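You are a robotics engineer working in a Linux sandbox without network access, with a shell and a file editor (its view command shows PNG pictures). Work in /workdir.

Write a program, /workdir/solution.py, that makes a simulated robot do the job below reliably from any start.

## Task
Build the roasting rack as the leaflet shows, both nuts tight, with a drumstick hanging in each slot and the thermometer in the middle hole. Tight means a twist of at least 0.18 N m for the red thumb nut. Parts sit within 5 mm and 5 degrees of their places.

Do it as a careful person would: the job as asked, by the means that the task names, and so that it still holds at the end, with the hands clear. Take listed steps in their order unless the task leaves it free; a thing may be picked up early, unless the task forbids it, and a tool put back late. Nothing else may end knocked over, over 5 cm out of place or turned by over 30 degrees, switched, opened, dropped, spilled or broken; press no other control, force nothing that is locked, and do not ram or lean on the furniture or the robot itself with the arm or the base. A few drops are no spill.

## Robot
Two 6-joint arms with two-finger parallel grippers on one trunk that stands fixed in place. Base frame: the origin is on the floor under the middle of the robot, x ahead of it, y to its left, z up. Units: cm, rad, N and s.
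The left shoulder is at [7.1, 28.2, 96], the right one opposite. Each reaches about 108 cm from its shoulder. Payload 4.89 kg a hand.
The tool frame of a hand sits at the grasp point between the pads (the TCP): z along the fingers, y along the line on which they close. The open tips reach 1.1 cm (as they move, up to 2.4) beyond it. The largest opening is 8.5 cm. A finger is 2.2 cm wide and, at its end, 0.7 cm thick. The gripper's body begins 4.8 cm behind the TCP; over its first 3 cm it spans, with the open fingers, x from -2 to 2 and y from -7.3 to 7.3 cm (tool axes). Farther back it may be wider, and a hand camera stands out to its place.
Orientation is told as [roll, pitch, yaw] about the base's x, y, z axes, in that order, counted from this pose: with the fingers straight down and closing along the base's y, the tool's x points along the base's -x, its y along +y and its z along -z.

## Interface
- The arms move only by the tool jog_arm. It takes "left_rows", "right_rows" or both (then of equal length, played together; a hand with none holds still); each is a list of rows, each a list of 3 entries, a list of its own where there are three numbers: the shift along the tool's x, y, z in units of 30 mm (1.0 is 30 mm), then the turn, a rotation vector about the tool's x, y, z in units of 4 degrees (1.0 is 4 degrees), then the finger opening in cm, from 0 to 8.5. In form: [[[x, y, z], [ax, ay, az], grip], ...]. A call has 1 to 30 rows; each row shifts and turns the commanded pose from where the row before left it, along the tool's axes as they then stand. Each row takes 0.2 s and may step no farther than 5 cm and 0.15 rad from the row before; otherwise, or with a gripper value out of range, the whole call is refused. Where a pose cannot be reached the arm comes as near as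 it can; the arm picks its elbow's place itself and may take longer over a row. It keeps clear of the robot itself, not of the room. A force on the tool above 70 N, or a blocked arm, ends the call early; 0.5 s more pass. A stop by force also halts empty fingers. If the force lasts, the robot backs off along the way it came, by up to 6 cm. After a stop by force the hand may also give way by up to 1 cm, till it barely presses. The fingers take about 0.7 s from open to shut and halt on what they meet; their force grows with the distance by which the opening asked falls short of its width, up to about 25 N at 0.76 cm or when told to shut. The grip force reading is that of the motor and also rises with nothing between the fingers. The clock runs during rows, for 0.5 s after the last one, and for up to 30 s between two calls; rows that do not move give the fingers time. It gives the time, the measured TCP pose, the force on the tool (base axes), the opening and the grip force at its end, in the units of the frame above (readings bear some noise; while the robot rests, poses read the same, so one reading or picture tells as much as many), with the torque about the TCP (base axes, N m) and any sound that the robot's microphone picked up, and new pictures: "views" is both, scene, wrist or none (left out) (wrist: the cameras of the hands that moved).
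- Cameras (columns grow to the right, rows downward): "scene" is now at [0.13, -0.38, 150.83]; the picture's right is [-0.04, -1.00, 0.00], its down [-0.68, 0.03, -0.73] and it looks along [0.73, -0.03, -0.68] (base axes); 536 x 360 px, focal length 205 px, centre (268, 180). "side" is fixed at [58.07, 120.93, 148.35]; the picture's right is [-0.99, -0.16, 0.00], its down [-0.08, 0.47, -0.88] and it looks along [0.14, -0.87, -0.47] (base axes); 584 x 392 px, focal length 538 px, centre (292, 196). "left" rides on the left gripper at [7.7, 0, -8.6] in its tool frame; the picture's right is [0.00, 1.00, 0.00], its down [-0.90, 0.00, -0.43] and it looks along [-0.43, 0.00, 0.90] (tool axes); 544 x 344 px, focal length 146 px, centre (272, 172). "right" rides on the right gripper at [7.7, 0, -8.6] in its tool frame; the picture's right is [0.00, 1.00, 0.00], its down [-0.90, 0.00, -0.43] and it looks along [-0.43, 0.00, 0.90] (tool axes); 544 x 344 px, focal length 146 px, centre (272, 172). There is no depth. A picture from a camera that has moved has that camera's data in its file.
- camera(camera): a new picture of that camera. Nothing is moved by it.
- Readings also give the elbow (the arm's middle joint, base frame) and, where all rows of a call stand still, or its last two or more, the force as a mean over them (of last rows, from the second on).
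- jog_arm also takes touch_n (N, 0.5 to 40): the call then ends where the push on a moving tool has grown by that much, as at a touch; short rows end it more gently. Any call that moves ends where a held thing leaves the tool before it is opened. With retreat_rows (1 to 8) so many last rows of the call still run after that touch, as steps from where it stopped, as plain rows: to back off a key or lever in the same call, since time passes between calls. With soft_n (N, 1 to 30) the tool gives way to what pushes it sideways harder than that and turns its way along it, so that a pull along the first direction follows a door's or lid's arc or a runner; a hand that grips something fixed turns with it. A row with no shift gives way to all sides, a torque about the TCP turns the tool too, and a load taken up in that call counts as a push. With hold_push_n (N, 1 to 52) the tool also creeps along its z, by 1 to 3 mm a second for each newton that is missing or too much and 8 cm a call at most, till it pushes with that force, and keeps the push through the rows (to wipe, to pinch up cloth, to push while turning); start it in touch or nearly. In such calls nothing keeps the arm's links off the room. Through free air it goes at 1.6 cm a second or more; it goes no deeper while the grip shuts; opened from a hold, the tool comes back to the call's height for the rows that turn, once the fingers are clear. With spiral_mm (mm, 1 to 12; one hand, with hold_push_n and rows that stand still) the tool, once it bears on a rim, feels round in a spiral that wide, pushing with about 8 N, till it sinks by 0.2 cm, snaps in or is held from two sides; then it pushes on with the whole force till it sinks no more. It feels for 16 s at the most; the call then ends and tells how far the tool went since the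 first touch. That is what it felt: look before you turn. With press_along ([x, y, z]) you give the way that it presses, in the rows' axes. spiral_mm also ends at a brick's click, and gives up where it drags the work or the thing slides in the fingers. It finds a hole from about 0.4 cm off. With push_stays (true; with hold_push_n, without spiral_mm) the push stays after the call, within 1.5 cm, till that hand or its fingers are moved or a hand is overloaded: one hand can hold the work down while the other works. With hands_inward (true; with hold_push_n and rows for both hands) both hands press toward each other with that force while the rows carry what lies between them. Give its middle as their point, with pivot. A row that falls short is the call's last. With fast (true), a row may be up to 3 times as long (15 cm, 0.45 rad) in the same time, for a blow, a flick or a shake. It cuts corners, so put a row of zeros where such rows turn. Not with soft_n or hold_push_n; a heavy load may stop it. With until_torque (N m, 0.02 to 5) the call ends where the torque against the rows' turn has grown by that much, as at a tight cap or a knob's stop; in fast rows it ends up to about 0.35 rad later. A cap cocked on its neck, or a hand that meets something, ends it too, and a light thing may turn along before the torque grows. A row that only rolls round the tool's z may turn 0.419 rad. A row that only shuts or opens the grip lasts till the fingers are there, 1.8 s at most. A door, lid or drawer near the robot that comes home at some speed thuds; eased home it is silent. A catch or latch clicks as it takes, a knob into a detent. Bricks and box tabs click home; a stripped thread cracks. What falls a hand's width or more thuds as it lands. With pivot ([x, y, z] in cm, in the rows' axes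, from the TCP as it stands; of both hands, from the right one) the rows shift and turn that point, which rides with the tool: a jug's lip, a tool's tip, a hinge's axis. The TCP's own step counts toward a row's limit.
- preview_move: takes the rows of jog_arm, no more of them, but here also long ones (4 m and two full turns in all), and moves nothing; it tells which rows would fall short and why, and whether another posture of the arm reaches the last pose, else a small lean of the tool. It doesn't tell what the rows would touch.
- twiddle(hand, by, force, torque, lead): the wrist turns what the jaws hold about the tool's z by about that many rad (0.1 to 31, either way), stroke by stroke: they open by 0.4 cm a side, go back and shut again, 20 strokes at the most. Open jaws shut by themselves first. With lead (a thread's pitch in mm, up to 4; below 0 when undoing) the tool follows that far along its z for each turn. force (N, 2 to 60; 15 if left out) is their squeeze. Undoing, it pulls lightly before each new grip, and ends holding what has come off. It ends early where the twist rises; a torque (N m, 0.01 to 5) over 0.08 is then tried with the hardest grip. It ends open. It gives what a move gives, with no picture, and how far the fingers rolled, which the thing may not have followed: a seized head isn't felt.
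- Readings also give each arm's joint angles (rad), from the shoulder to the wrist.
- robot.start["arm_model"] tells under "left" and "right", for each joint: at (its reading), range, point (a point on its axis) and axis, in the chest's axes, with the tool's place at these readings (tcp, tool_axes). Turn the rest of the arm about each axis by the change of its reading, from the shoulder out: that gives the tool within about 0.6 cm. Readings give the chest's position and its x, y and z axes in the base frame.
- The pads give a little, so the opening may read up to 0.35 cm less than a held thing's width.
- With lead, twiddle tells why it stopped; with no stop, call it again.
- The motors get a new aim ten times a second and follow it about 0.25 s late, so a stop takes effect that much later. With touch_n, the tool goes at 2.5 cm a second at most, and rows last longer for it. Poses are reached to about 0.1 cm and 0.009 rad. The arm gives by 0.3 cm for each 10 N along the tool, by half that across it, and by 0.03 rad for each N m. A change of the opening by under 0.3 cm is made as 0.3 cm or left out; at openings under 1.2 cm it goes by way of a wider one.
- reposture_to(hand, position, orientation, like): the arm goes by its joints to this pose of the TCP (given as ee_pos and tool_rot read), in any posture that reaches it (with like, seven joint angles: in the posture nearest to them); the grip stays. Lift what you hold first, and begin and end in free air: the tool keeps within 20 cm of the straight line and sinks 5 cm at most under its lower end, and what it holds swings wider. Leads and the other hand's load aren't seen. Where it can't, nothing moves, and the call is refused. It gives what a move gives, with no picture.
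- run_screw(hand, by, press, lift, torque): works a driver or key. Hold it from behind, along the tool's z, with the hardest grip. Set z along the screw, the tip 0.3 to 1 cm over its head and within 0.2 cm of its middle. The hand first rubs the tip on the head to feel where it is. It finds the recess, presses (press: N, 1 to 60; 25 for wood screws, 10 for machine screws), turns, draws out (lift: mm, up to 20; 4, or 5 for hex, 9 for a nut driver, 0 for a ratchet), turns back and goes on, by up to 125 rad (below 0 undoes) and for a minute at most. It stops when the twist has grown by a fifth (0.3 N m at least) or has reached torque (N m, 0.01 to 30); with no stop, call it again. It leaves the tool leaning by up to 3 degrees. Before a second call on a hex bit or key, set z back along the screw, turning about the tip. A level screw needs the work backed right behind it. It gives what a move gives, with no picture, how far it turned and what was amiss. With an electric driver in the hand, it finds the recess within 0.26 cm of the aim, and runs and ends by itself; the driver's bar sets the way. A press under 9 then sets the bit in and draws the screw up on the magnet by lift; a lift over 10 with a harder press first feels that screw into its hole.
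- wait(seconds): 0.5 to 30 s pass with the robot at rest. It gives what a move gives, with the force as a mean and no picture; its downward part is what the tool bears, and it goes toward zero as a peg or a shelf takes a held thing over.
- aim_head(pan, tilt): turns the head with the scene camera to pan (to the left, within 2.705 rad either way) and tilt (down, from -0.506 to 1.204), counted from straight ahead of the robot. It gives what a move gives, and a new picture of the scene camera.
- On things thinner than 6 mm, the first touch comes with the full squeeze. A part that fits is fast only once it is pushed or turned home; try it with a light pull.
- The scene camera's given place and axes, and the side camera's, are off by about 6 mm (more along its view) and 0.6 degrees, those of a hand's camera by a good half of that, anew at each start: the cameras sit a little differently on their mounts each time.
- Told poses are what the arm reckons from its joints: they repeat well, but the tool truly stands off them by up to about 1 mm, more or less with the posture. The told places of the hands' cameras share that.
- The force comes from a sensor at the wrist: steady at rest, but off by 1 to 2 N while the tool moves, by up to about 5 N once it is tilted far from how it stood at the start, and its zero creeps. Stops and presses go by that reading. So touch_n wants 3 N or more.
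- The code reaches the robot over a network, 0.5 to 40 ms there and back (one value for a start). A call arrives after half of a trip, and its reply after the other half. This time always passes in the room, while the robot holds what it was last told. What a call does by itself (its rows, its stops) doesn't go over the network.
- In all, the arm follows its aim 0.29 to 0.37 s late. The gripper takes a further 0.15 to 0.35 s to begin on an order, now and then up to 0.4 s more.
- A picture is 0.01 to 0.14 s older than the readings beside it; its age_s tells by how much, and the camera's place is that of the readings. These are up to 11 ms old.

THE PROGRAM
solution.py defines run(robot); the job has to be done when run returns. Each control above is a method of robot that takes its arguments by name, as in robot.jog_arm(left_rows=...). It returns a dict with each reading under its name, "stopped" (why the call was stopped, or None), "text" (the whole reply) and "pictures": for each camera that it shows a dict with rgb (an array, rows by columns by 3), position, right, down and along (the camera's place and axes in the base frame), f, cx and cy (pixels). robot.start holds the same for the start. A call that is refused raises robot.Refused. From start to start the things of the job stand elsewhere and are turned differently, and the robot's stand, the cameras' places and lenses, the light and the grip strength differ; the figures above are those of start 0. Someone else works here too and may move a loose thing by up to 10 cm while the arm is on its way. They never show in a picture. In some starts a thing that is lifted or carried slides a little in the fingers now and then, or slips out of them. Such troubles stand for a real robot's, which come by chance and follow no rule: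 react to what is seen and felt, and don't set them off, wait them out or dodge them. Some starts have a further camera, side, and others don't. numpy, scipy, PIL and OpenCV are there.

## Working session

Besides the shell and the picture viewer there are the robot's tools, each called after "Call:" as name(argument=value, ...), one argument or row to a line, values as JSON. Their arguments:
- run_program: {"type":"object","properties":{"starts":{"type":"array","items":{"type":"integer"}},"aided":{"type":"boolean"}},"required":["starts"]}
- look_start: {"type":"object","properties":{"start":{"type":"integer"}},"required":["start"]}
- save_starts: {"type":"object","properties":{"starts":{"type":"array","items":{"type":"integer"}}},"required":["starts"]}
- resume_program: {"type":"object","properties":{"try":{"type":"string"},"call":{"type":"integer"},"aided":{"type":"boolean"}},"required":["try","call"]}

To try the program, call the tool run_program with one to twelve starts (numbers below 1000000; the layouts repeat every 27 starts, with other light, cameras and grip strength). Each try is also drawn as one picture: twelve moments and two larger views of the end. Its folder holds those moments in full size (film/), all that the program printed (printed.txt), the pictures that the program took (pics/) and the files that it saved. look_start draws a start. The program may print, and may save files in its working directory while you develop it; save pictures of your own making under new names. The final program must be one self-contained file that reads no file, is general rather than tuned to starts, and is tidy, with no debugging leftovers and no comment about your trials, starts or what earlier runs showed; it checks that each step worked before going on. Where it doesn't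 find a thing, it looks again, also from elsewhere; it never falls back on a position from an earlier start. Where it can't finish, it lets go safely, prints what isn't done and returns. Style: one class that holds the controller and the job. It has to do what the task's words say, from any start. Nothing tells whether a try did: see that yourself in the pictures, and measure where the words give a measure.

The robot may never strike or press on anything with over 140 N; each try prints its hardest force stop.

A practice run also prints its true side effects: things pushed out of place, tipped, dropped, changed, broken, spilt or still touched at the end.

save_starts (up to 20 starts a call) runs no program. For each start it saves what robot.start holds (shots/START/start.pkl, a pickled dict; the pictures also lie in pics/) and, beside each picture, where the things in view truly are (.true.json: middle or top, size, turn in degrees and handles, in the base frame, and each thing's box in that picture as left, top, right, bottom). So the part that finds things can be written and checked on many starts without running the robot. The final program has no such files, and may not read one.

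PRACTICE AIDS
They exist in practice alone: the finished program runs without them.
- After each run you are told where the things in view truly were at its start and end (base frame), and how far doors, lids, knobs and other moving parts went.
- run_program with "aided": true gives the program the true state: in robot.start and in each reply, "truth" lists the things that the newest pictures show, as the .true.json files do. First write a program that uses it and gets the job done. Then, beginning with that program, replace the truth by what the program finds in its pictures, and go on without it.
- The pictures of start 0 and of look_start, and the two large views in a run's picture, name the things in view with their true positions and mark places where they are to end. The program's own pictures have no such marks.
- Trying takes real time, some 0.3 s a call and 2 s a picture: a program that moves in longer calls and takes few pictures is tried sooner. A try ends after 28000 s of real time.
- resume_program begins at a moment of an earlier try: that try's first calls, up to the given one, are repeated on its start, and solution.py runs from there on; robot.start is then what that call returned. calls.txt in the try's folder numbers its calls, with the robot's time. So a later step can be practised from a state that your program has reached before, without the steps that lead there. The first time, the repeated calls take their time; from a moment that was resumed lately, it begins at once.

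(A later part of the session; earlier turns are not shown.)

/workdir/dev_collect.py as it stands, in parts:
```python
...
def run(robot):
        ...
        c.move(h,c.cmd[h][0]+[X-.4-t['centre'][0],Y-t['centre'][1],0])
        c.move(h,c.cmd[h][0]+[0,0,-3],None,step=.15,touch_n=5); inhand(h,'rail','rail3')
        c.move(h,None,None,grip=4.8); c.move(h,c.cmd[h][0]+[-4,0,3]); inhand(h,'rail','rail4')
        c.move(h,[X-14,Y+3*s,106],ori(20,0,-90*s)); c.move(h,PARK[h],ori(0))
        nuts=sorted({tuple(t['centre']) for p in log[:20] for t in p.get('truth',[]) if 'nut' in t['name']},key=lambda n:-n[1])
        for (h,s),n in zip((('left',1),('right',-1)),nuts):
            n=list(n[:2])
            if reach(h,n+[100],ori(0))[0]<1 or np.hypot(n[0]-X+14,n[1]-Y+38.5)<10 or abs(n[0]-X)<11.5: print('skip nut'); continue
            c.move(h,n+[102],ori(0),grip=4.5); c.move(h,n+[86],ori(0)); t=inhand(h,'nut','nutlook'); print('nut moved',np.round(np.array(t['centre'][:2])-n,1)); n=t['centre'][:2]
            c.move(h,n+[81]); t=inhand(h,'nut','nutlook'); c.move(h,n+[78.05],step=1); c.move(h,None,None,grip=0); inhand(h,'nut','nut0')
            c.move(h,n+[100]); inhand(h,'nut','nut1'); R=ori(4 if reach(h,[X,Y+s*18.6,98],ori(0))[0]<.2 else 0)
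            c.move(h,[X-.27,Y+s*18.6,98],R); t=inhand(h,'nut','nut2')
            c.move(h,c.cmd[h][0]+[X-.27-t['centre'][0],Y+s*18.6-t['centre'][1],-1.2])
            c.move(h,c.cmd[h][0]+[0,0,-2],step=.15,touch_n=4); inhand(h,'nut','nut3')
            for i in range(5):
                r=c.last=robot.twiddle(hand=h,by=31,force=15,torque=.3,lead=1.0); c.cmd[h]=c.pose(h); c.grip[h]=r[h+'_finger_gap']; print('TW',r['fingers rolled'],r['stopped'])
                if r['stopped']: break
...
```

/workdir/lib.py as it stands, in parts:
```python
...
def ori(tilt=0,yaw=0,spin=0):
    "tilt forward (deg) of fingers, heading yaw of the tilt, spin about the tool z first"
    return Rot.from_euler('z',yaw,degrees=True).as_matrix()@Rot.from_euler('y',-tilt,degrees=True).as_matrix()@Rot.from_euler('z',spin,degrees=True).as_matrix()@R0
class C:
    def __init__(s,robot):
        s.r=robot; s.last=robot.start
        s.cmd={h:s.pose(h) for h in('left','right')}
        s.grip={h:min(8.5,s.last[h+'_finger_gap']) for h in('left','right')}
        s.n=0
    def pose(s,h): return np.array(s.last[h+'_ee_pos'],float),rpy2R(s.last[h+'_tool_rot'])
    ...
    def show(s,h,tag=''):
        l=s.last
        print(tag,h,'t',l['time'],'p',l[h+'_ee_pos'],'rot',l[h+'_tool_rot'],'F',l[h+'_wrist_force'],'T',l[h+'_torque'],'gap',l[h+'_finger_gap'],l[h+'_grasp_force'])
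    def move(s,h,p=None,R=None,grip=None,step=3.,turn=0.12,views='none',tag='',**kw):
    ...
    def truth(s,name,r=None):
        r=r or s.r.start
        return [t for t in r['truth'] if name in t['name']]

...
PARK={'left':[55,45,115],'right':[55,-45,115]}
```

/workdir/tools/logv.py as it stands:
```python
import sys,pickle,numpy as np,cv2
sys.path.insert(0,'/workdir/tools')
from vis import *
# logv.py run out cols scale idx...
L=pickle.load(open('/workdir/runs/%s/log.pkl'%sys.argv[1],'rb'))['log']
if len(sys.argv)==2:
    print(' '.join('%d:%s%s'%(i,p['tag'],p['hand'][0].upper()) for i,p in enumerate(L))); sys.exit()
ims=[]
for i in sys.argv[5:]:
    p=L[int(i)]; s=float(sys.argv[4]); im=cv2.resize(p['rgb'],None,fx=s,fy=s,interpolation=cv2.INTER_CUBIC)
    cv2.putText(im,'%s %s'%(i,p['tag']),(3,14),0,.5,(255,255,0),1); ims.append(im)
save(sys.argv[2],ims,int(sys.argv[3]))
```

View /workdir/v/a.png

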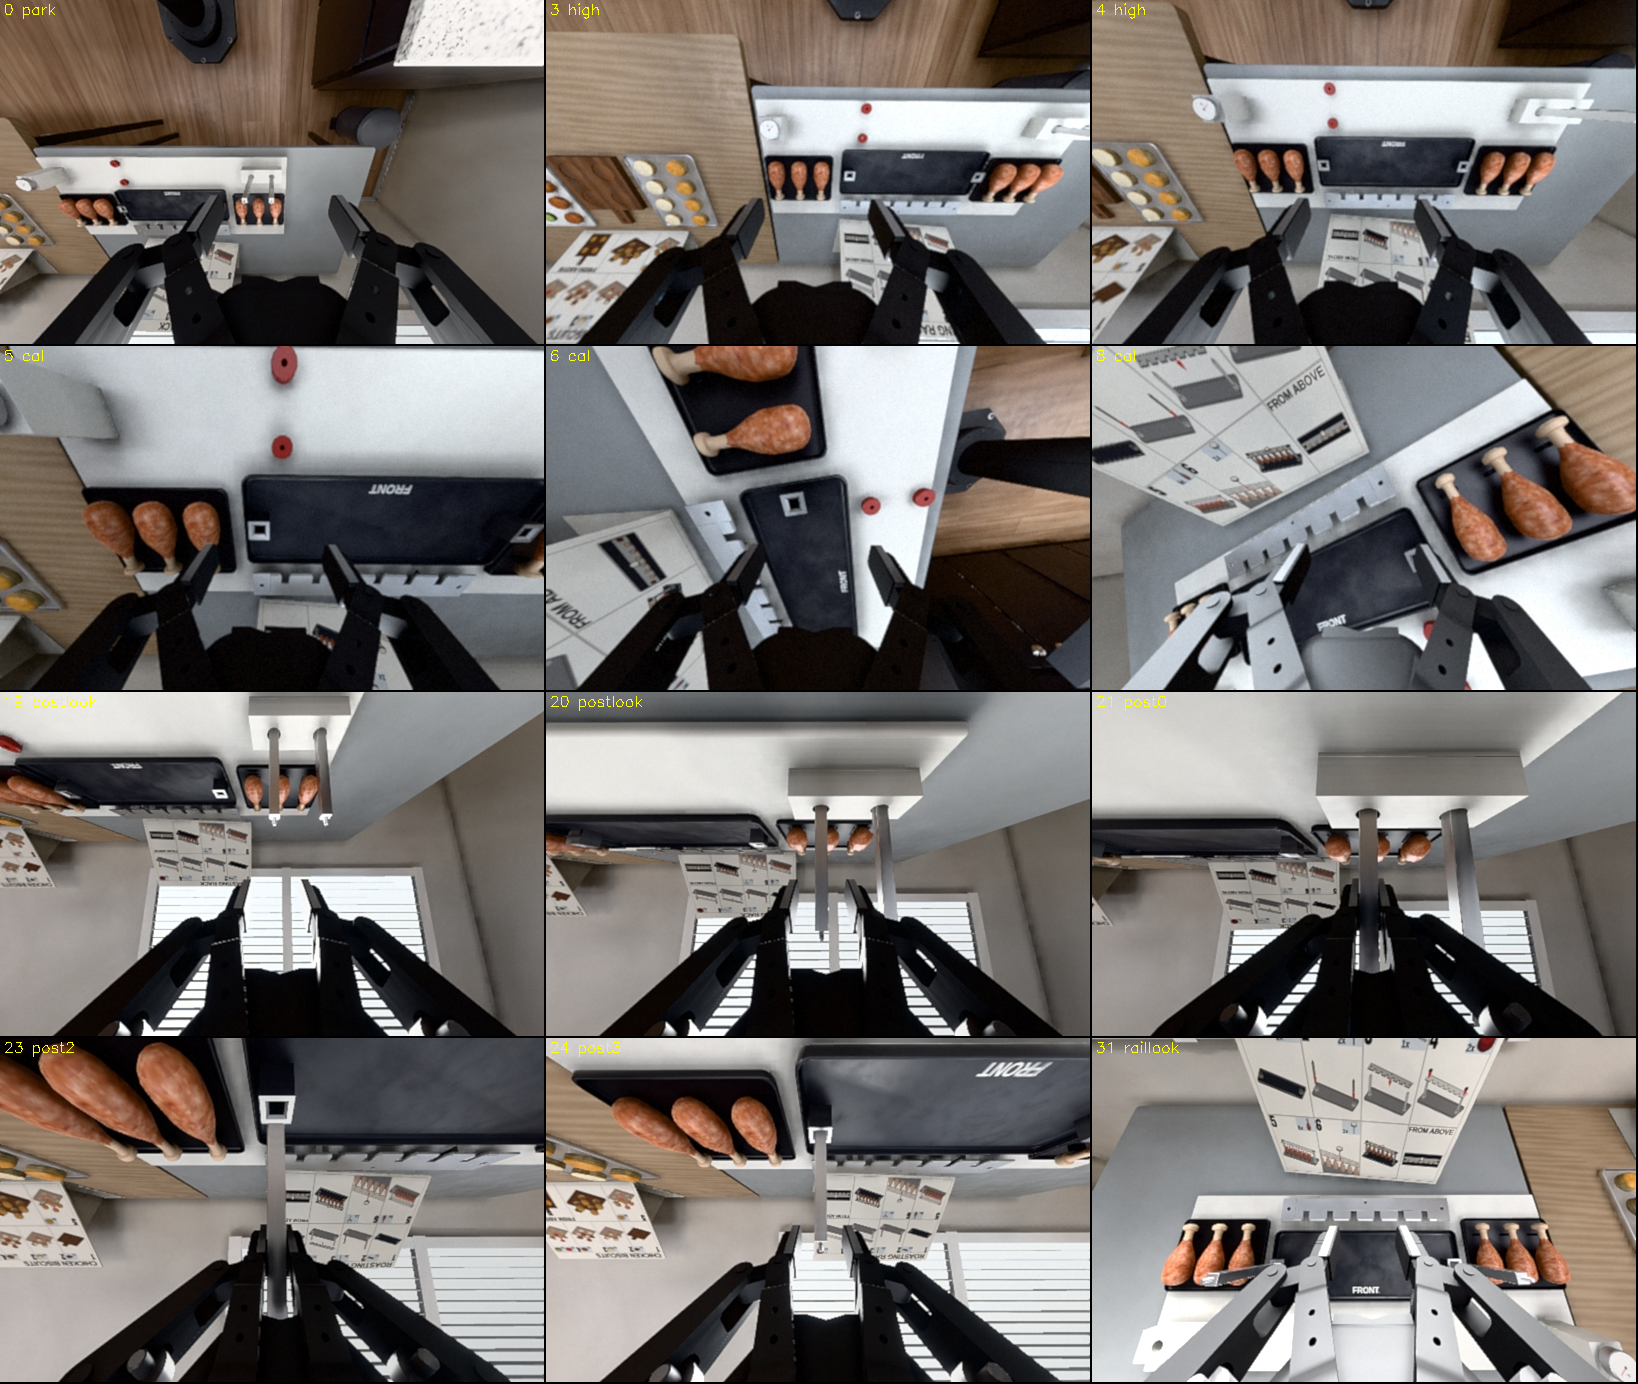

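```bash
cd /workdir; python tools/logv.py 012_start3 v/a.png 3 1 34 36 38 39 41 43 46 47 48 71 73 74
```

```text
(no output)
```

View /workdir/v/a.png

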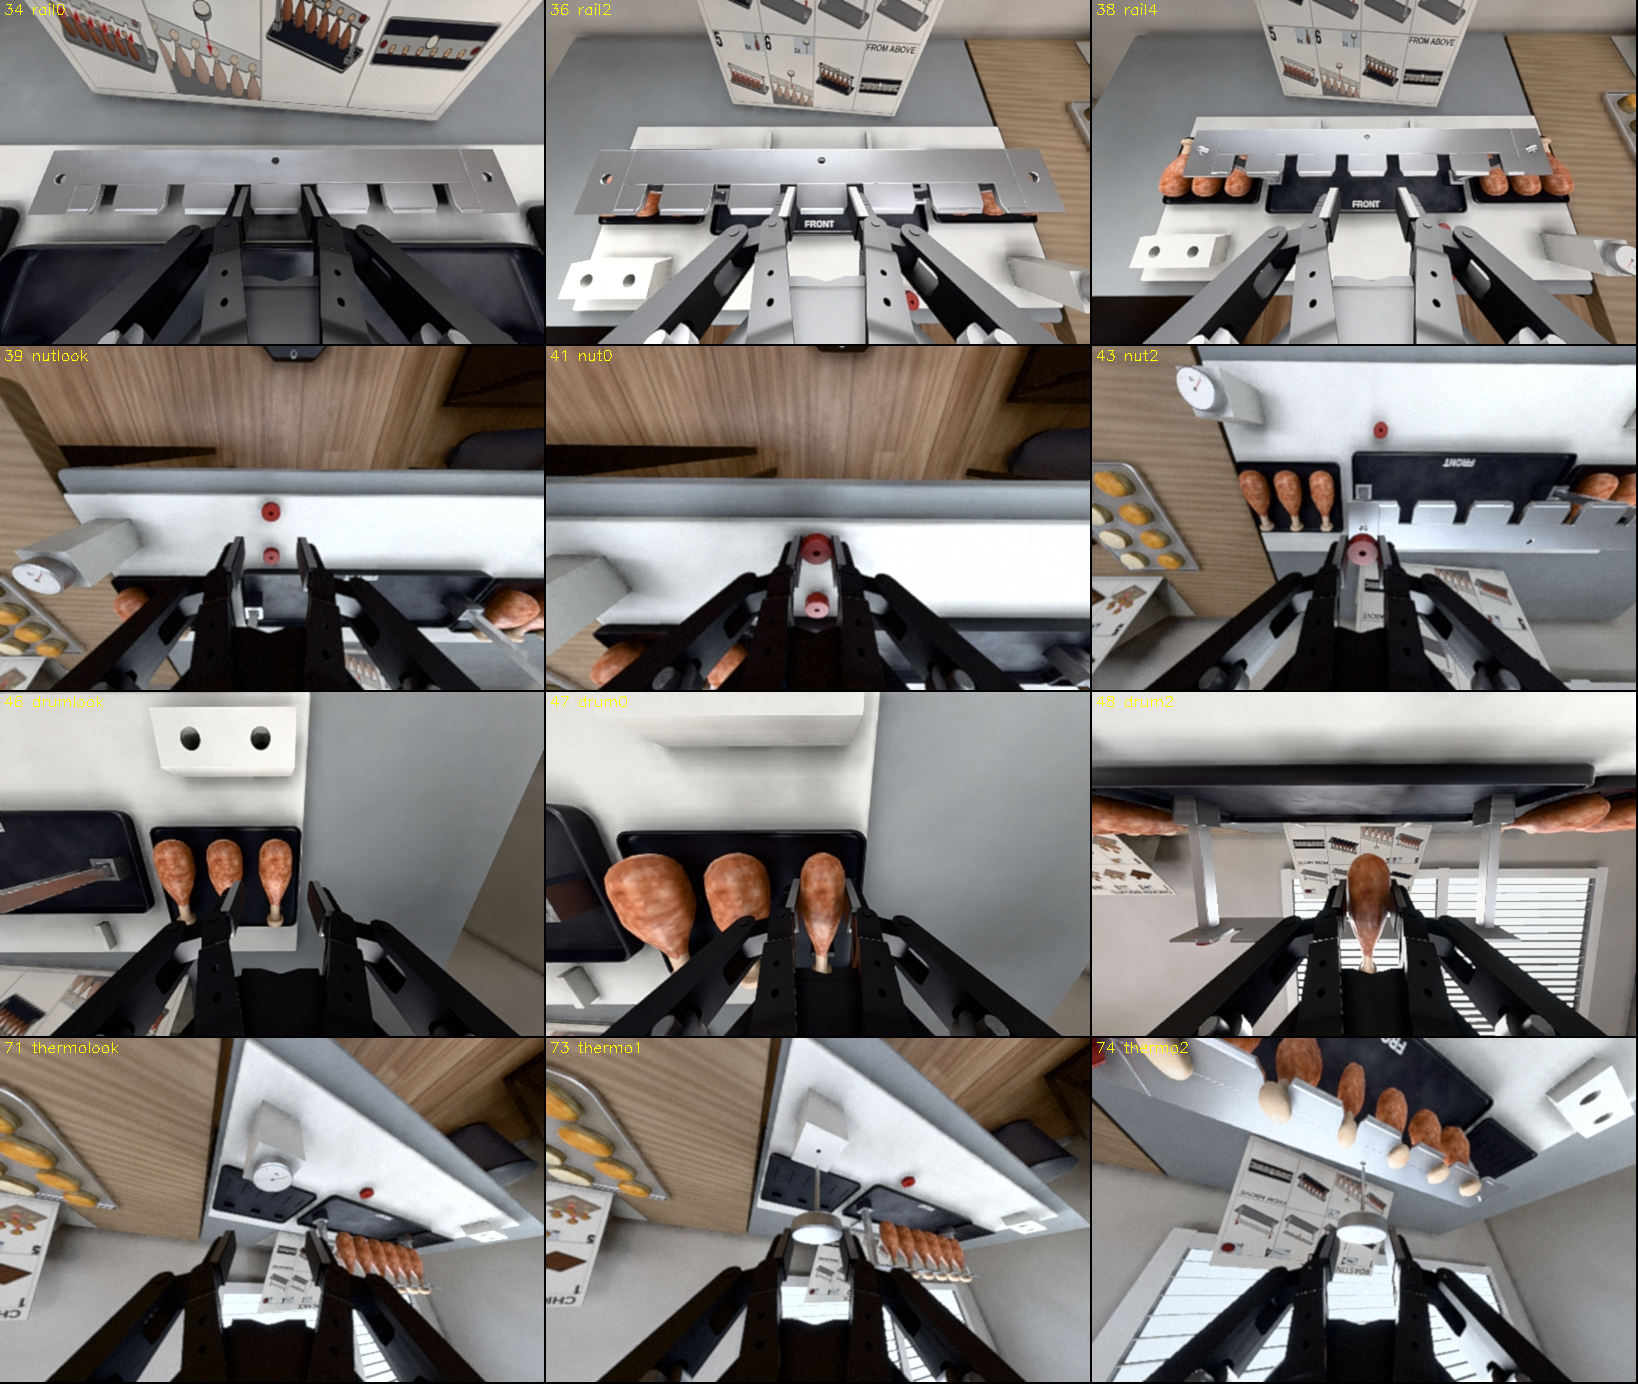

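```bash
cd /workdir; cat > solution.py <<'E'
import sys,os
sys.path.insert(0,'/workdir')
from lib import *
import io,contextlib
def run(robot):
    f=io.StringIO()
    with contextlib.redirect_stdout(f): go(robot)
    open('out.txt','w').write(f.getvalue())
def go(robot):
    c=C(robot); c.show=lambda *a:None
    rail=c.truth('rail')[0]['centre']; X,Y=round(rail[0]-12.5-4.5)+4.5,round(rail[1])
    def inhand(h,name,tag):
        r=robot.camera(camera=h); p,R=c.pose(h)
        T=[t for t in r['truth'] if name in t['name']]
        if not T: print('HAND',tag,'unseen'); return
        t=min(T,key=lambda t:np.linalg.norm(np.array(t['centre'])-p))
        print('HAND',tag,'t',c.last['time'],np.round(R.T@(np.array(t['centre'])-p),2),t['yaw'],t['tilt'],'gap',c.last[h+'_finger_gap'],c.last[h+'_grasp_force'],t['centre']); return t
    def carry(h,name,P,R,up,far,g):
        inhand(h,name,name+'0')
        for k,q in enumerate((P+[0,0,up],P+[0,0,up]+far,P+[0,0,up])):
            c.move(h,q,R,step=1.5)
            if c.last['stopped']:
                print(c.last['text'][-300:]); c.last=robot.wait(seconds=2); inhand(h,name,name+'LOST'); c.move(h,q,R,grip=g); return
        inhand(h,name,name+'1')
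        c.move(h,P+[0,0,2],R,step=1.5); c.move(h,P,R,step=.5,touch_n=4); c.move(h,None,None,grip=g)
    try:
        for h in PARK: c.move(h,PARK[h],ori(0),grip=8.5)
        nuts=[t['centre'] for t in c.truth('nut')]
        h='left'
        for py in (31.5,38.5):
            R=ori(55); P=np.array([X-14,Y+py,86.])
            c.move(h,P-9*R[:,2]+[0,0,12],R,grip=4); c.move(h,P-6*R[:,2],R); t=inhand(h,'post','look')
            c.move(h,P,R,step=1.5); c.move(h,P,R,grip=0); carry(h,'post',P,R,6,[8,-35 if py<35 else 10,0],4); c.move(h,P-6*R[:,2],R); c.move(h,P-9*R[:,2]+[0,0,12],R)
        c.move(h,PARK[h],ori(0))
        h,s=('left',1) if Y>-1 else ('right',-1)
        c.move(h,[X-8,Y+3*s,106],ori(20,0,-90*s)); R=ori(40,0,180); P=np.array([X+9.7,Y,78.3])
        c.move(h,[X+3,Y,100],R,grip=4.8); c.move(h,P+[0,0,3],R); t=inhand(h,'rail','look'); c.move(h,P,R,step=.5); c.move(h,None,R,grip=0); carry(h,'rail',P,R,18,[-12,0,0],4.8)
        c.move(h,[X+3,Y,100],R); c.move(h,[X-14,Y+3*s,106],ori(20,0,-90*s)); c.move(h,PARK[h],ori(0))
        h='right'
        for dy in (-40,-33.4,-26.8):
            R=ori(-8); P=np.array([X-.4,Y+dy,77.9])-.9*R[:,2]
            c.move(h,[X-6,Y+dy,102],ori(0),grip=5.5); c.move(h,P+[0,0,5],R); t=inhand(h,'drum','look'); c.move(h,P,R,step=1); c.move(h,None,None,grip=3.95); carry(h,'drum',P,R,16,[-10,20,0],5.5); c.move(h,P+[0,0,15])
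        for n in nuts:
            if n[0]>X-10 or abs(n[1]-Y)>27: continue
            h='left' if n[1]>Y else 'right'; n=np.array(n); c.move('right',PARK['right'],ori(0)); c.move('left',PARK['left'],ori(0))
            c.move(h,n+[0,0,25],ori(0),grip=4.5); c.move(h,n+[0,0,6]); t=inhand(h,'nut','look'); print('nut moved',np.round(t['centre']-n,1))
            P=np.array(t['centre'])+[0,0,1.85]; c.move(h,P+[0,0,3]); c.move(h,P,step=1); c.move(h,None,None,grip=0); carry(h,'nut',P,ori(0),22,[8,18 if h=='left' else -18,0],4.5); c.move(h,P+[0,0,25])
        c.move('left',PARK['left'],ori(0))
        h='right'; R=ori(35,25); D=np.array([X-14,Y-38.5,83.1]); P=D-R@[1.0,0,2.2]
        c.move(h,[X-12,Y-38.5,98],ori(0),grip=6); c.move(h,P+[0,0,6],R); inhand(h,'thermo','look'); c.move(h,P,R,step=1); c.move(h,None,None,grip=0); carry(h,'thermo',P,R,18,[12,35,0],6); c.move(h,P+[0,0,15])
    except (SystemExit,TypeError) as e: print('ABORT',repr(e))
    try:
        c.move('right',[45,-55,115],ori(60,-80)); c.move('left',[45,55,115],ori(60,80))
    except SystemExit: pass
    robot.aim_head(pan=2.6,tilt=-.4)
E
cp solution.py dev_survey.py
```

```text
(no output)
```

Call:
run_program(
  starts=[100,101,102,103,104,105,106,107,108,109,110,111],
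  aided=true,
)

```text
start 100: the program ran to its end; ended at 275 s after 144 calls; force stops 0; side effects: none; picture: runs/014_start100/film.png
truly, at the start (base frame, cm): rack post middle [75.5, 44.5, 84.6], turned -90.0 degrees; rack post middle [75.5, 37.5, 84.6], turned -90.0 degrees; slotted rail middle [102.0, 6.0, 77.0], turned -90.0 degrees; spiced drumstick middle [92.0, 46.0, 77.9], turned -90.0 degrees; spiced drumstick middle [92.0, 39.4, 77.9], turned -90.0 degrees; spiced drumstick middle [92.0, 32.8, 77.9], turned -90.0 degrees; spiced drumstick middle [92.0, -20.8, 77.9], turned -90.0 degrees; spiced drumstick middle [92.0, -27.4, 77.9], turned -90.0 degrees; spiced drumstick middle [92.0, -34.0, 77.9], turned -90.0 degrees; oven thermometer middle [75.5, -32.5, 80.1], turned -90.0 degrees; red thumb nut middle [79.4, -18.1, 76.2], turned -12.0 degrees; red thumb nut middle [70.8, -17.1, 76.2], turned 0.0 degrees; ribbed meat tray middle [92.0, 39.4, 76.3], turned -90.0 degrees
truly, at the end (base frame, cm): rack post middle [75.5, 44.5, 84.6], turned -89.0 degrees; rack post middle [75.5, 37.5, 84.6], turned -89.0 degrees; slotted rail middle [102.2, 6.1, 77.0], turned -90.0 degrees; spiced drumstick middle [92.0, 46.0, 77.9], turned -90.0 degrees; spiced drumstick middle [92.0, 39.4, 77.9], turned -90.0 degrees; spiced drumstick middle [92.0, 32.8, 77.9], turned -90.0 degrees; spiced drumstick middle [92.0, -20.8, 77.9], turned -90.0 degrees; spiced drumstick middle [92.0, -27.4, 77.9], turned -90.0 degrees; spiced drumstick middle [92.0, -33.9, 77.9], turned -90.0 degrees; oven thermometer middle [75.6, -32.6, 80.1], turned -91.0 degrees; red thumb nut middle [79.4, -18.1, 76.2], turned -13.0 degrees; red thumb nut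 middle [70.8, -17.2, 76.2], turned 0.0 degrees

start 101: the program ran to its end; ended at 227 s after 124 calls; force stops 0; side effects: none; picture: runs/014_start101/film.png
truly, at the start (base frame, cm): rack post middle [70.5, 34.5, 84.6], turned -90.0 degrees; rack post middle [70.5, 27.5, 84.6], turned -90.0 degrees; slotted rail middle [97.1, -4.0, 77.0], turned -90.0 degrees; spiced drumstick middle [87.0, 36.0, 77.9], turned -90.0 degrees; spiced drumstick middle [87.0, 29.4, 77.9], turned -90.0 degrees; spiced drumstick middle [87.0, 22.8, 77.9], turned -90.0 degrees; spiced drumstick middle [87.0, -30.8, 77.9], turned -90.0 degrees; spiced drumstick middle [87.0, -37.4, 77.9], turned -90.0 degrees; spiced drumstick middle [87.0, -44.0, 77.9], turned -90.0 degrees; oven thermometer middle [70.5, -42.5, 80.1], turned -90.0 degrees; red thumb nut middle [65.0, -24.6, 76.2], turned -40.0 degrees; red thumb nut middle [100.9, -28.7, 76.2], turned 56.0 degrees; ribbed meat tray middle [87.0, -37.4, 76.3], turned -90.0 degrees; ribbed meat tray middle [87.0, 29.4, 76.3], turned -90.0 degrees; white prep board middle [83.0, -4.0, 78.4], turned -90.0 degrees; drip pan middle [84.5, -4.0, 77.2], turned -90.0 degrees
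truly, at the end (base frame, cm): rack post middle [70.5, 34.5, 84.6], turned -91.0 degrees; rack post middle [70.5, 27.5, 84.6], turned -91.0 degrees; slotted rail middle [97.2, -4.0, 77.0], turned -90.0 degrees; spiced drumstick middle [87.0, 36.0, 77.9], turned -90.0 degrees; spiced drumstick middle [87.0, 29.4, 77.9], turned -90.0 degrees; spiced drumstick middle [87.0, 22.8, 77.9], turned -90.0 degrees; spiced drumstick middle [87.0, -30.8, 77.9], turned -90.0 degrees; spiced drumstick middle [87.0, -37.4, 77.9], turned -90.0 degrees; spiced drumstick middle [87.0, -44.0, 77.9], turned -90.0 degrees; oven thermometer middle [70.5, -42.4, 80.1], turned -90.0 degrees; red thumb nut middle [65.0, -24.5, 76.2], turned -40.0 degrees; red thumb nut middle [100.9, -28.7, 76.2], turned 56.0 degrees

start 102: the program ran to its end; ended at 266 s after 144 calls; force stops 0; side effects: none; picture: runs/014_start102/film.png
truly, at the start (base frame, cm): rack post middle [75.5, 44.5, 84.6], turned -90.0 degrees; rack post middle [75.5, 37.5, 84.6], turned -90.0 degrees; slotted rail middle [102.0, 6.0, 77.0], turned -90.0 degrees; spiced drumstick middle [92.0, 46.0, 77.9], turned -90.0 degrees; spiced drumstick middle [92.0, 39.4, 77.9], turned -90.0 degrees; spiced drumstick middle [92.0, 32.8, 77.9], turned -90.0 degrees; spiced drumstick middle [92.0, -20.8, 77.9], turned -90.0 degrees; spiced drumstick middle [92.0, -27.4, 77.9], turned -90.0 degrees; spiced drumstick middle [92.0, -34.0, 77.9], turned -90.0 degrees; oven thermometer middle [75.5, -32.5, 80.1], turned -90.0 degrees; red thumb nut middle [73.2, 0.6, 76.2], turned -35.0 degrees; red thumb nut middle [76.8, -12.4, 76.2], turned 104.0 degrees; ribbed meat tray middle [92.0, 39.4, 76.3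], turned -90.0 degrees; ribbed meat tray middle [92.0, -27.4, 76.3], turned -90.0 degrees; white prep board middle [88.0, 6.0, 78.4], turned -90.0 degrees
truly, at the end (base frame, cm): rack post middle [75.5, 44.5, 84.6], turned -90.0 degrees; rack post middle [75.5, 37.5, 84.6], turned -90.0 degrees; slotted rail middle [102.3, 5.9, 77.0], turned -90.0 degrees; spiced drumstick middle [92.0, 46.0, 77.9], turned -90.0 degrees; spiced drumstick middle [92.0, 39.4, 77.9], turned -90.0 degrees; spiced drumstick middle [92.0, 32.8, 77.9], turned -90.0 degrees; spiced drumstick middle [92.0, -20.7, 77.9], turned -90.0 degrees; spiced drumstick middle [92.0, -27.4, 77.9], turned -90.0 degrees; spiced drumstick middle [92.0, -34.0, 77.9], turned -90.0 degrees; oven thermometer middle [75.5, -32.4, 80.1], turned -90.0 degrees; red thumb nut middle [73.2, 0.6, 76.2], turned -34.0 degrees; red thumb nut middle [76.8, -12.3, 76.2], turned 107.0 degrees

start 103: the program ran to its end; ended at 259 s after 143 calls; force stops 0; side effects: none; picture: runs/014_start103/film.png
truly, at the start (base frame, cm): rack post middle [70.5, 49.5, 84.6], turned -90.0 degrees; rack post middle [70.5, 42.5, 84.6], turned -90.0 degrees; slotted rail middle [97.0, 11.0, 77.0], turned -90.0 degrees; spiced drumstick middle [87.0, 51.0, 77.9], turned -90.0 degrees; spiced drumstick middle [87.0, 44.4, 77.9], turned -90.0 degrees; spiced drumstick middle [87.0, 37.8, 77.9], turned -90.0 degrees; spiced drumstick middle [87.0, -15.8, 77.9], turned -90.0 degrees; spiced drumstick middle [87.0, -22.4, 77.9], turned -90.0 degrees; spiced drumstick middle [87.0, -29.0, 77.9], turned -90.0 degrees; oven thermometer middle [70.5, -27.5, 80.1], turned -90.0 degrees; red thumb nut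 middle [63.2, 0.7, 75.2], turned 92.0 degrees; red thumb nut middle [73.1, -7.3, 76.2], turned 137.0 degrees; ribbed meat tray middle [87.0, -22.4, 76.3], turned -90.0 degrees; ribbed meat tray middle [87.0, 44.4, 76.3], turned -90.0 degrees
truly, at the end (base frame, cm): rack post middle [70.5, 49.5, 84.6], turned -90.0 degrees; rack post middle [70.5, 42.5, 84.6], turned -90.0 degrees; slotted rail middle [97.3, 10.9, 77.0], turned -90.0 degrees; spiced drumstick middle [87.0, 51.0, 77.9], turned -90.0 degrees; spiced drumstick middle [87.0, 44.4, 77.9], turned -90.0 degrees; spiced drumstick middle [87.0, 37.8, 77.9], turned -90.0 degrees; spiced drumstick middle [87.0, -15.8, 77.9], turned -90.0 degrees; spiced drumstick middle [86.9, -22.5, 77.9], turned -90.0 degrees; spiced drumstick middle [87.0, -29.1, 77.9], turned -90.0 degrees; oven thermometer middle [70.6, -27.6, 80.1], turned -91.0 degrees; red thumb nut middle [75.1, -13.9, 76.2], turned 40.0 degrees; red thumb nut middle [73.1, -7.4, 76.2], turned 137.0 degrees

start 104: the program ran to its end; ended at 272 s after 144 calls; force stops 0; side effects: none; picture: runs/014_start104/film.png
truly, at the start (base frame, cm): rack post middle [70.5, 39.5, 84.6], turned -90.0 degrees; rack post middle [70.5, 32.5, 84.6], turned -90.0 degrees; slotted rail middle [97.0, 1.0, 77.0], turned -90.0 degrees; spiced drumstick middle [87.0, 41.0, 77.9], turned -90.0 degrees; spiced drumstick middle [87.0, 34.4, 77.9], turned -90.0 degrees; spiced drumstick middle [87.0, 27.8, 77.9], turned -90.0 degrees; spiced drumstick middle [87.0, -25.8, 77.9], turned -90.0 degrees; spiced drumstick middle [87.0, -32.4, 77.9], turned -90.0 degrees; spiced drumstick middle [87.0, -39.0, 77.9], turned -90.0 degrees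; oven thermometer middle [70.5, -37.5, 80.1], turned -90.0 degrees; red thumb nut middle [69.9, -10.7, 76.2], turned -26.0 degrees; red thumb nut middle [71.2, -25.6, 76.2], turned 73.0 degrees; ribbed meat tray middle [87.0, 34.4, 76.3], turned -90.0 degrees; ribbed meat tray middle [87.0, -32.4, 76.3], turned -90.0 degrees; white prep board middle [83.0, 1.0, 78.4], turned -90.0 degrees; drip pan middle [84.5, 1.0, 77.2], turned -90.0 degrees
truly, at the end (base frame, cm): rack post middle [70.5, 39.5, 84.6], turned -90.0 degrees; rack post middle [70.5, 32.5, 84.6], turned -89.0 degrees; slotted rail middle [97.1, 1.0, 77.0], turned -90.0 degrees; spiced drumstick middle [87.0, 41.0, 77.9], turned -90.0 degrees; spiced drumstick middle [87.0, 34.4, 77.9], turned -90.0 degrees; spiced drumstick middle [87.0, 27.8, 77.9], turned -90.0 degrees; spiced drumstick middle [87.0, -25.6, 78.0], turned -90.0 degrees; spiced drumstick middle [87.0, -32.2, 77.9], turned -90.0 degrees; spiced drumstick middle [87.0, -38.9, 77.9], turned -90.0 degrees; oven thermometer middle [70.5, -37.4, 80.1], turned -90.0 degrees; red thumb nut middle [72.5, -21.0, 76.5], turned 0.0 degrees; red thumb nut middle [71.2, -25.5, 76.2], turned 72.0 degrees

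start 105: the program ran to its end; ended at 267 s after 144 calls; force stops 0; side effects: none; picture: runs/014_start105/film.png
truly, at the start (base frame, cm): rack post middle [70.5, 39.5, 84.6], turned -90.0 degrees; rack post middle [70.5, 32.5, 84.6], turned -90.0 degrees; slotted rail middle [97.0, 1.0, 77.0], turned -90.0 degrees; spiced drumstick middle [87.0, 41.0, 77.9], turned -90.0 degrees; spiced drumstick middle [87.0, 34.4, 77.9], turned -90.0 degrees; spiced drumstick middle [87.0, 27.8, 77.9], turned -90.0 degrees; spiced drumstick middle [87.0, -25.8, 77.9], turned -90.0 degrees; spiced drumstick middle [87.0, -32.4, 77.9], turned -90.0 degrees; spiced drumstick middle [87.0, -39.0, 77.9], turned -90.0 degrees; oven thermometer middle [70.5, -37.5, 80.1], turned -90.0 degrees; red thumb nut middle [73.6, -17.7, 76.2], turned -58.0 degrees; red thumb nut middle [71.2, -8.9, 76.2], turned 17.0 degrees; ribbed meat tray middle [87.0, -32.4, 76.3], turned -90.0 degrees; white prep board middle [83.0, 1.0, 78.4], turned -90.0 degrees
truly, at the end (base frame, cm): rack post middle [70.5, 39.5, 84.6], turned -91.0 degrees; rack post middle [70.5, 32.5, 84.6], turned -90.0 degrees; slotted rail middle [97.1, 1.0, 77.0], turned -90.0 degrees; spiced drumstick middle [87.0, 41.0, 77.9], turned -90.0 degrees; spiced drumstick middle [87.0, 34.4, 77.9], turned -90.0 degrees; spiced drumstick middle [87.0, 27.8, 77.9], turned -90.0 degrees; spiced drumstick middle [87.0, -25.7, 77.9], turned -90.0 degrees; spiced drumstick middle [87.0, -32.2, 78.0], turned -90.0 degrees; spiced drumstick middle [87.0, -38.8, 78.0], turned -90.0 degrees; oven thermometer middle [70.5, -37.4, 80.1], turned -90.0 degrees; red thumb nut middle [73.6, -17.6, 76.2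], turned -61.0 degrees; red thumb nut middle [71.2, -8.8, 76.2], turned 20.0 degrees

start 106: the program ran to its end; ended at 221 s after 122 calls; force stops 0; side effects: leg post1 on the floor; picture: runs/014_start106/film.png
truly, at the start (base frame, cm): rack post middle [75.5, 34.5, 84.6], turned -90.0 degrees; rack post middle [75.5, 27.5, 84.6], turned -90.0 degrees; slotted rail middle [102.1, -4.0, 77.0], turned -90.0 degrees; spiced drumstick middle [92.0, 36.0, 77.9], turned -90.0 degrees; spiced drumstick middle [92.0, 29.4, 77.9], turned -90.0 degrees; spiced drumstick middle [92.0, 22.8, 77.9], turned -90.0 degrees; spiced drumstick middle [92.0, -30.8, 77.9], turned -90.0 degrees; spiced drumstick middle [92.0, -37.4, 77.9], turned -90.0 degrees; spiced drumstick middle [92.0, -44.0, 77.9], turned -90.0 degrees; oven thermometer middle [75.5, -42.5, 80.1], turned -90.0 degrees; red thumb nut middle [72.3, 0.3, 76.2], turned -29.0 degrees; red thumb nut middle [80.1, -31.7, 76.2], turned -43.0 degrees; ribbed meat tray middle [92.0, -37.4, 76.3], turned -90.0 degrees; white prep board middle [88.0, -4.0, 78.4], turned -90.0 degrees; drip pan middle [89.5, -4.0, 77.2], turned -90.0 degrees; ribbed meat tray middle [92.0, 29.4, 76.3], turned -90.0 degrees
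truly, at the end (base frame, cm): rack post middle [75.5, 34.5, 84.6], turned -90.0 degrees; rack post middle [29.9, 6.1, 0.7], turned 38.0 degrees; slotted rail middle [102.1, -4.0, 77.0], turned -90.0 degrees; spiced drumstick middle [92.0, 36.0, 77.9], turned -90.0 degrees; spiced drumstick middle [92.0, 29.4, 77.9], turned -90.0 degrees; spiced drumstick middle [92.0, 22.8, 77.9], turned -90.0 degrees; spiced drumstick middle [91.9, -30.7, 77.9], turned -90.0 degrees; spiced drumstick middle [92.0, -37.3, 77.9], turned -90.0 degrees; spiced drumstick middle [92.1, -44.0, 77.9], turned -90.0 degrees; oven thermometer middle [75.6, -42.5, 80.1], turned -90.0 degrees; red thumb nut middle [72.2, 0.5, 76.2], turned -11.0 degrees; red thumb nut middle [80.1, -31.7, 76.2], turned -43.0 degrees

start 107: the program ran to its end; ended at 155 s after 87 calls; force stops 0; side effects: leg is still touched; picture: runs/014_start107/film.png
truly, at the start (base frame, cm): rack post middle [75.5, 49.5, 84.6], turned -90.0 degrees; rack post middle [75.5, 42.5, 84.6], turned -90.0 degrees; slotted rail middle [102.0, 11.0, 77.0], turned -90.0 degrees; spiced drumstick middle [92.0, 51.0, 77.9], turned -90.0 degrees; spiced drumstick middle [92.0, 44.4, 77.9], turned -90.0 degrees; spiced drumstick middle [92.0, 37.8, 77.9], turned -90.0 degrees; spiced drumstick middle [92.0, -15.8, 77.9], turned -90.0 degrees; spiced drumstick middle [92.0, -22.4, 77.9], turned -90.0 degrees; spiced drumstick middle [92.0, -29.0, 77.9], turned -90.0 degrees; oven thermometer middle [75.5, -27.5, 80.1], turned -90.0 degrees; red thumb nut middle [77.5, 13.6, 76.2], turned -112.0 degrees; red thumb nut middle [72.1, 12.7, 76.2], turned 110.0 degrees; ribbed meat tray middle [92.0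, 44.4, 76.3], turned -90.0 degrees
truly, at the end (base frame, cm): rack post middle [75.5, 49.5, 84.6], turned -89.0 degrees; rack post middle [75.5, 42.5, 84.6], turned -89.0 degrees; slotted rail middle [102.1, 11.0, 77.0], turned -90.0 degrees; spiced drumstick middle [92.0, 51.0, 77.9], turned -90.0 degrees; spiced drumstick middle [92.0, 44.4, 77.9], turned -90.0 degrees; spiced drumstick middle [92.0, 37.8, 77.9], turned -90.0 degrees; spiced drumstick middle [45.0, -57.0, 112.6], turned -156.0 degrees; spiced drumstick middle [92.0, -22.3, 77.9], turned -90.0 degrees; spiced drumstick middle [92.0, -29.1, 77.9], turned -90.0 degrees; oven thermometer middle [75.5, -27.5, 80.1], turned -90.0 degrees; red thumb nut middle [77.5, 13.6, 76.2], turned -112.0 degrees; red thumb nut middle [72.1, 12.7, 76.2], turned 110.0 degrees

start 108: the program ran to its end; ended at 274 s after 144 calls; force stops 0; side effects: none; picture: runs/014_start108/film.png
truly, at the start (base frame, cm): rack post middle [70.5, 39.5, 84.6], turned -90.0 degrees; rack post middle [70.5, 32.5, 84.6], turned -90.0 degrees; slotted rail middle [97.0, 1.0, 77.0], turned -90.0 degrees; spiced drumstick middle [87.0, 41.0, 77.9], turned -90.0 degrees; spiced drumstick middle [87.0, 34.4, 77.9], turned -90.0 degrees; spiced drumstick middle [87.0, 27.8, 77.9], turned -90.0 degrees; spiced drumstick middle [87.0, -25.8, 77.9], turned -90.0 degrees; spiced drumstick middle [87.0, -32.4, 77.9], turned -90.0 degrees; spiced drumstick middle [87.0, -39.0, 77.9], turned -90.0 degrees; oven thermometer middle [70.5, -37.5, 80.1], turned -90.0 degrees; red thumb nut middle [66.9, 0.5, 76.2], turned -21.0 degrees; red thumb nut middle [68.0, -14.7, 76.2], turned -77.0 degrees; ribbed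 meat tray middle [87.0, -32.4, 76.3], turned -90.0 degrees; ribbed meat tray middle [87.0, 34.4, 76.3], turned -90.0 degrees
truly, at the end (base frame, cm): rack post middle [70.5, 39.5, 84.6], turned -90.0 degrees; rack post middle [70.5, 32.5, 84.6], turned -90.0 degrees; slotted rail middle [97.1, 1.0, 77.0], turned -90.0 degrees; spiced drumstick middle [87.0, 41.0, 77.9], turned -90.0 degrees; spiced drumstick middle [87.0, 34.4, 77.9], turned -90.0 degrees; spiced drumstick middle [87.0, 27.8, 77.9], turned -90.0 degrees; spiced drumstick middle [87.0, -25.4, 77.9], turned -90.0 degrees; spiced drumstick middle [87.0, -32.3, 78.0], turned -90.0 degrees; spiced drumstick middle [87.0, -39.1, 78.0], turned -90.0 degrees; oven thermometer middle [70.5, -37.5, 80.1], turned -90.0 degrees; red thumb nut middle [66.9, 0.6, 76.2], turned -22.0 degrees; red thumb nut middle [68.0, -14.7, 76.2], turned -76.0 degrees

start 109: the program ran to its end; ended at 245 s after 127 calls; force stops 0; side effects: none; picture: runs/014_start109/film.png
truly, at the start (base frame, cm): rack post middle [75.5, 39.5, 84.6], turned -90.0 degrees; rack post middle [75.5, 32.5, 84.6], turned -90.0 degrees; slotted rail middle [102.0, 1.0, 77.0], turned -90.0 degrees; spiced drumstick middle [92.0, 41.0, 77.9], turned -90.0 degrees; spiced drumstick middle [92.0, 34.4, 77.9], turned -90.0 degrees; spiced drumstick middle [92.0, 27.8, 77.9], turned -90.0 degrees; spiced drumstick middle [92.0, -25.8, 77.9], turned -90.0 degrees; spiced drumstick middle [92.0, -32.4, 77.9], turned -90.0 degrees; spiced drumstick middle [92.0, -39.0, 77.9], turned -90.0 degrees; oven thermometer middle [75.5, -37.5, 80.1], turned -90.0 degrees; red thumb nut middle [69.9, -7.6, 76.2], turned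 -59.0 degrees; red thumb nut middle [72.1, -32.4, 76.2], turned 166.0 degrees; ribbed meat tray middle [92.0, 34.4, 76.3], turned -90.0 degrees; ribbed meat tray middle [92.0, -32.4, 76.3], turned -90.0 degrees; white prep board middle [88.0, 1.0, 78.4], turned -90.0 degrees; drip pan middle [89.5, 1.0, 77.2], turned -90.0 degrees
truly, at the end (base frame, cm): rack post middle [75.5, 39.5, 84.6], turned -90.0 degrees; rack post middle [75.5, 32.5, 84.6], turned -90.0 degrees; slotted rail middle [102.1, 1.0, 77.0], turned -90.0 degrees; spiced drumstick middle [92.0, 41.0, 77.9], turned -90.0 degrees; spiced drumstick middle [92.0, 34.4, 77.9], turned -90.0 degrees; spiced drumstick middle [92.0, 27.8, 77.9], turned -90.0 degrees; spiced drumstick middle [92.0, -25.6, 77.9], turned -90.0 degrees; spiced drumstick middle [92.0, -32.3, 77.9], turned -90.0 degrees; spiced drumstick middle [92.0, -38.9, 77.9], turned -90.0 degrees; oven thermometer middle [75.6, -37.6, 80.1], turned -91.0 degrees; red thumb nut middle [69.9, -7.7, 76.2], turned -59.0 degrees; red thumb nut middle [72.1, -32.4, 76.2], turned 166.0 degrees

start 110: the program ran to its end; ended at 240 s after 127 calls; force stops 0; side effects: none; picture: runs/014_start110/film.png
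truly, at the start (base frame, cm): rack post middle [70.5, 39.5, 84.6], turned -90.0 degrees; rack post middle [70.5, 32.5, 84.6], turned -90.0 degrees; slotted rail middle [97.0, 1.0, 77.0], turned -90.0 degrees; spiced drumstick middle [87.0, 41.0, 77.9], turned -90.0 degrees; spiced drumstick middle [87.0, 34.4, 77.9], turned -90.0 degrees; spiced drumstick middle [87.0, 27.8, 77.9], turned -90.0 degrees; spiced drumstick middle [87.0, -25.8, 77.9], turned -90.0 degrees; spiced drumstick middle [87.0, -32.4, 77.9], turned -90.0 degrees; spiced drumstick middle [87.0, -39.0, 77.9], turned -90.0 degrees; oven thermometer middle [70.5, -37.5, 80.1], turned -90.0 degrees; red thumb nut middle [67.8, -31.0, 76.2], turned -41.0 degrees; red thumb nut middle [70.2, -5.4, 76.2], turned 131.0 degrees
truly, at the end (base frame, cm): rack post middle [70.5, 39.5, 84.6], turned -90.0 degrees; rack post middle [70.5, 32.5, 84.6], turned -90.0 degrees; slotted rail middle [97.1, 1.1, 77.0], turned -90.0 degrees; spiced drumstick middle [87.0, 41.0, 77.9], turned -90.0 degrees; spiced drumstick middle [87.0, 34.4, 77.9], turned -90.0 degrees; spiced drumstick middle [87.0, 27.8, 77.9], turned -90.0 degrees; spiced drumstick middle [86.9, -25.8, 77.9], turned -90.0 degrees; spiced drumstick middle [87.0, -32.4, 77.9], turned -90.0 degrees; spiced drumstick middle [87.0, -39.1, 77.9], turned -90.0 degrees; oven thermometer middle [70.6, -37.5, 80.1], turned -91.0 degrees; red thumb nut middle [67.8, -31.0, 76.2], turned -41.0 degrees; red thumb nut middle [70.2, -5.4, 76.2], turned 131.0 degrees

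start 111: the program ran to its end; ended at 272 s after 144 calls; force stops 0; side effects: none; picture: runs/014_start111/film.png
truly, at the start (base frame, cm): rack post middle [70.5, 44.5, 84.6], turned -90.0 degrees; rack post middle [70.5, 37.5, 84.6], turned -90.0 degrees; slotted rail middle [97.0, 6.0, 77.0], turned -90.0 degrees; spiced drumstick middle [87.0, 46.0, 77.9], turned -90.0 degrees; spiced drumstick middle [87.0, 39.4, 77.9], turned -90.0 degrees; spiced drumstick middle [87.0, 32.8, 77.9], turned -90.0 degrees; spiced drumstick middle [87.0, -20.8, 77.9], turned -90.0 degrees; spiced drumstick middle [87.0, -27.4, 77.9], turned -90.0 degrees; spiced drumstick middle [87.0, -34.0, 77.9], turned -90.0 degrees; oven thermometer middle [70.5, -32.5, 80.1], turned -90.0 degrees; red thumb nut middle [73.8, -9.7, 76.2], turned 166.0 degrees; red thumb nut middle [66.4, -9.8, 76.2], turned 142.0 degrees; right grocery cupboard drawer middle [18.8, 88.7, 78.3], slid to 0.0 (shut 0.0, open 36.0); ribbed meat tray middle [87.0, -27.4, 76.3], turned -90.0 degrees
truly, at the end (base frame, cm): rack post middle [70.5, 44.5, 84.6], turned -90.0 degrees; rack post middle [70.5, 37.5, 84.6], turned -89.0 degrees; slotted rail middle [97.1, 6.0, 77.0], turned -90.0 degrees; spiced drumstick middle [87.0, 46.0, 77.9], turned -90.0 degrees; spiced drumstick middle [87.0, 39.4, 77.9], turned -90.0 degrees; spiced drumstick middle [87.0, 32.8, 77.9], turned -90.0 degrees; spiced drumstick middle [87.0, -20.8, 77.9], turned -90.0 degrees; spiced drumstick middle [87.0, -27.4, 77.9], turned -90.0 degrees; spiced drumstick middle [87.0, -34.1, 77.9], turned -90.0 degrees; oven thermometer middle [70.5, -32.5, 80.1], turned -90.0 degrees; red thumb nut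 middle [73.8, -9.7, 76.2], turned 165.0 degrees; red thumb nut middle [66.4, -9.8, 76.2], turned 141.0 degrees
truly, parts that move: right grocery cupboard drawer slides from 0 (shut) to 360 (open) mm: 0 at the start, 0 to 0 on the way, 0 at the end
```

```bash
cd /workdir; cat > tools/sv.py <<'E'
import re,glob,numpy as np
for d in sorted(glob.glob('/workdir/runs/014_*')):
    print('==',d[-3:]); prev=None
    for l in open(d+'/out.txt'):
        m=re.match(r'HAND (\w+?)(0|1|LOST) t (\S+) \[(.*?)\] (\S+) (\S+) gap (\S+) (\S+) (.*)',l)
        if m:
            v=np.array(m[4].split(),float)
            if m[2]=='0': prev=(v,float(m[5]),float(m[6]),float(m[3]))
            else:
                dv=v-prev[0]
                if np.abs(dv).max()>.13 or abs(float(m[6])-prev[2])>1: print('  ',m[1],m[2],'dt %.1f'%(float(m[3])-prev[3]),np.round(dv,2),'yaw',float(m[5])-prev[1],'tilt',float(m[6])-prev[2],'gap',m[7],m[8],m[9])
        elif 'moved' in l and '[0. 0. 0.]' not in l or 'ABORT' in l or 'unseen' in l or 'heard' in l or ('STOP' in l and 'as much as was asked' not in l): print('  ',l.strip()[:200])
E
python tools/sv.py
```

```text
== 100
== 101
   STOP stopped in row 3 (right hand): the held thing left the tool; the commanded pose is now the measured one
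   drum LOST dt 3.5 [-0.41  0.01  3.26] yaw 0.0 tilt 0.0 gap 3.97 0.0 [87.0, -44.0, 77.9]
== 102
   drum 1 dt 10.1 [-0.05  0.    0.38] yaw -1.0 tilt 3.0 gap 4.09 4.3 [92.1, -34.0, 93.4]
== 103
   drum 1 dt 10.1 [-0.09 -0.01  0.31] yaw -1.0 tilt 3.0 gap 4.07 3.5 [87.0, -29.1, 93.5]
   drum 1 dt 10.1 [-0.07 -0.01  0.7 ] yaw -2.0 tilt 8.0 gap 4.07 3.4 [87.0, -22.4, 93.1]
   STOP stopped in row 4 (right hand): the held thing left the tool; the commanded pose is now the measured one
   heard thud
   heard: thud
   nut LOST dt 10.7 [-6.04 -1.23 21.07] yaw -50.0 tilt -90.0 gap 0.0 24.5 [75.1, -13.9, 76.2]
== 104
   drum 1 dt 10.3 [-0.19  0.01  0.72] yaw -2.0 tilt 9.0 gap 4.09 3.3 [87.1, -39.0, 93.1]
   nut moved [ 1.3 -6.   0. ]
   nut 1 dt 10.7 [4.0e-02 1.0e-02 2.2e+01] yaw 0.0 tilt 0.0 gap 0.0 18.8 [72.1, -19.7, 76.5]
== 105
== 106
   STOP stopped in row 17 (left hand): the held thing left the tool; the commanded pose is now the measured one
   post LOST dt 7.9 [ 8.   31.14 -1.  ] yaw 1.0 tilt 0.0 gap 0.0 22.6 [75.5, 34.5, 84.6]
   STOP stopped in row 1 (right hand): the held thing left the tool; the commanded pose is now the measured one
   STOP stopped in row 12 (left hand): the held thing left the tool; the commanded pose is now the measured one
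   heard thud
   heard: thud
   nut LOST dt 5.3 [ 0.    0.25 16.66] yaw 11.0 tilt 0.0 gap 0.0 25.4 [72.2, 0.5, 76.2]
== 107
   ABORT SystemExit()
== 108
   drum 1 dt 10.3 [-0.12 -0.09  0.64] yaw -2.0 tilt 8.0 gap 4.06 2.9 [87.1, -39.1, 93.2]
== 109
== 110
   STOP stopped in row 1 (right hand): the held thing left the tool; the commanded pose is now the measured one
   drum 1 dt 10.3 [-2.09 -0.14 15.88] yaw 0.0 tilt 0.0 gap 3.87 0.0 [86.9, -25.9, 77.9]
== 111
   drum 1 dt 10.2 [-0.16  0.01  0.76] yaw -2.0 tilt 8.0 gap 4.08 3.2 [87.1, -27.4, 93.1]
```

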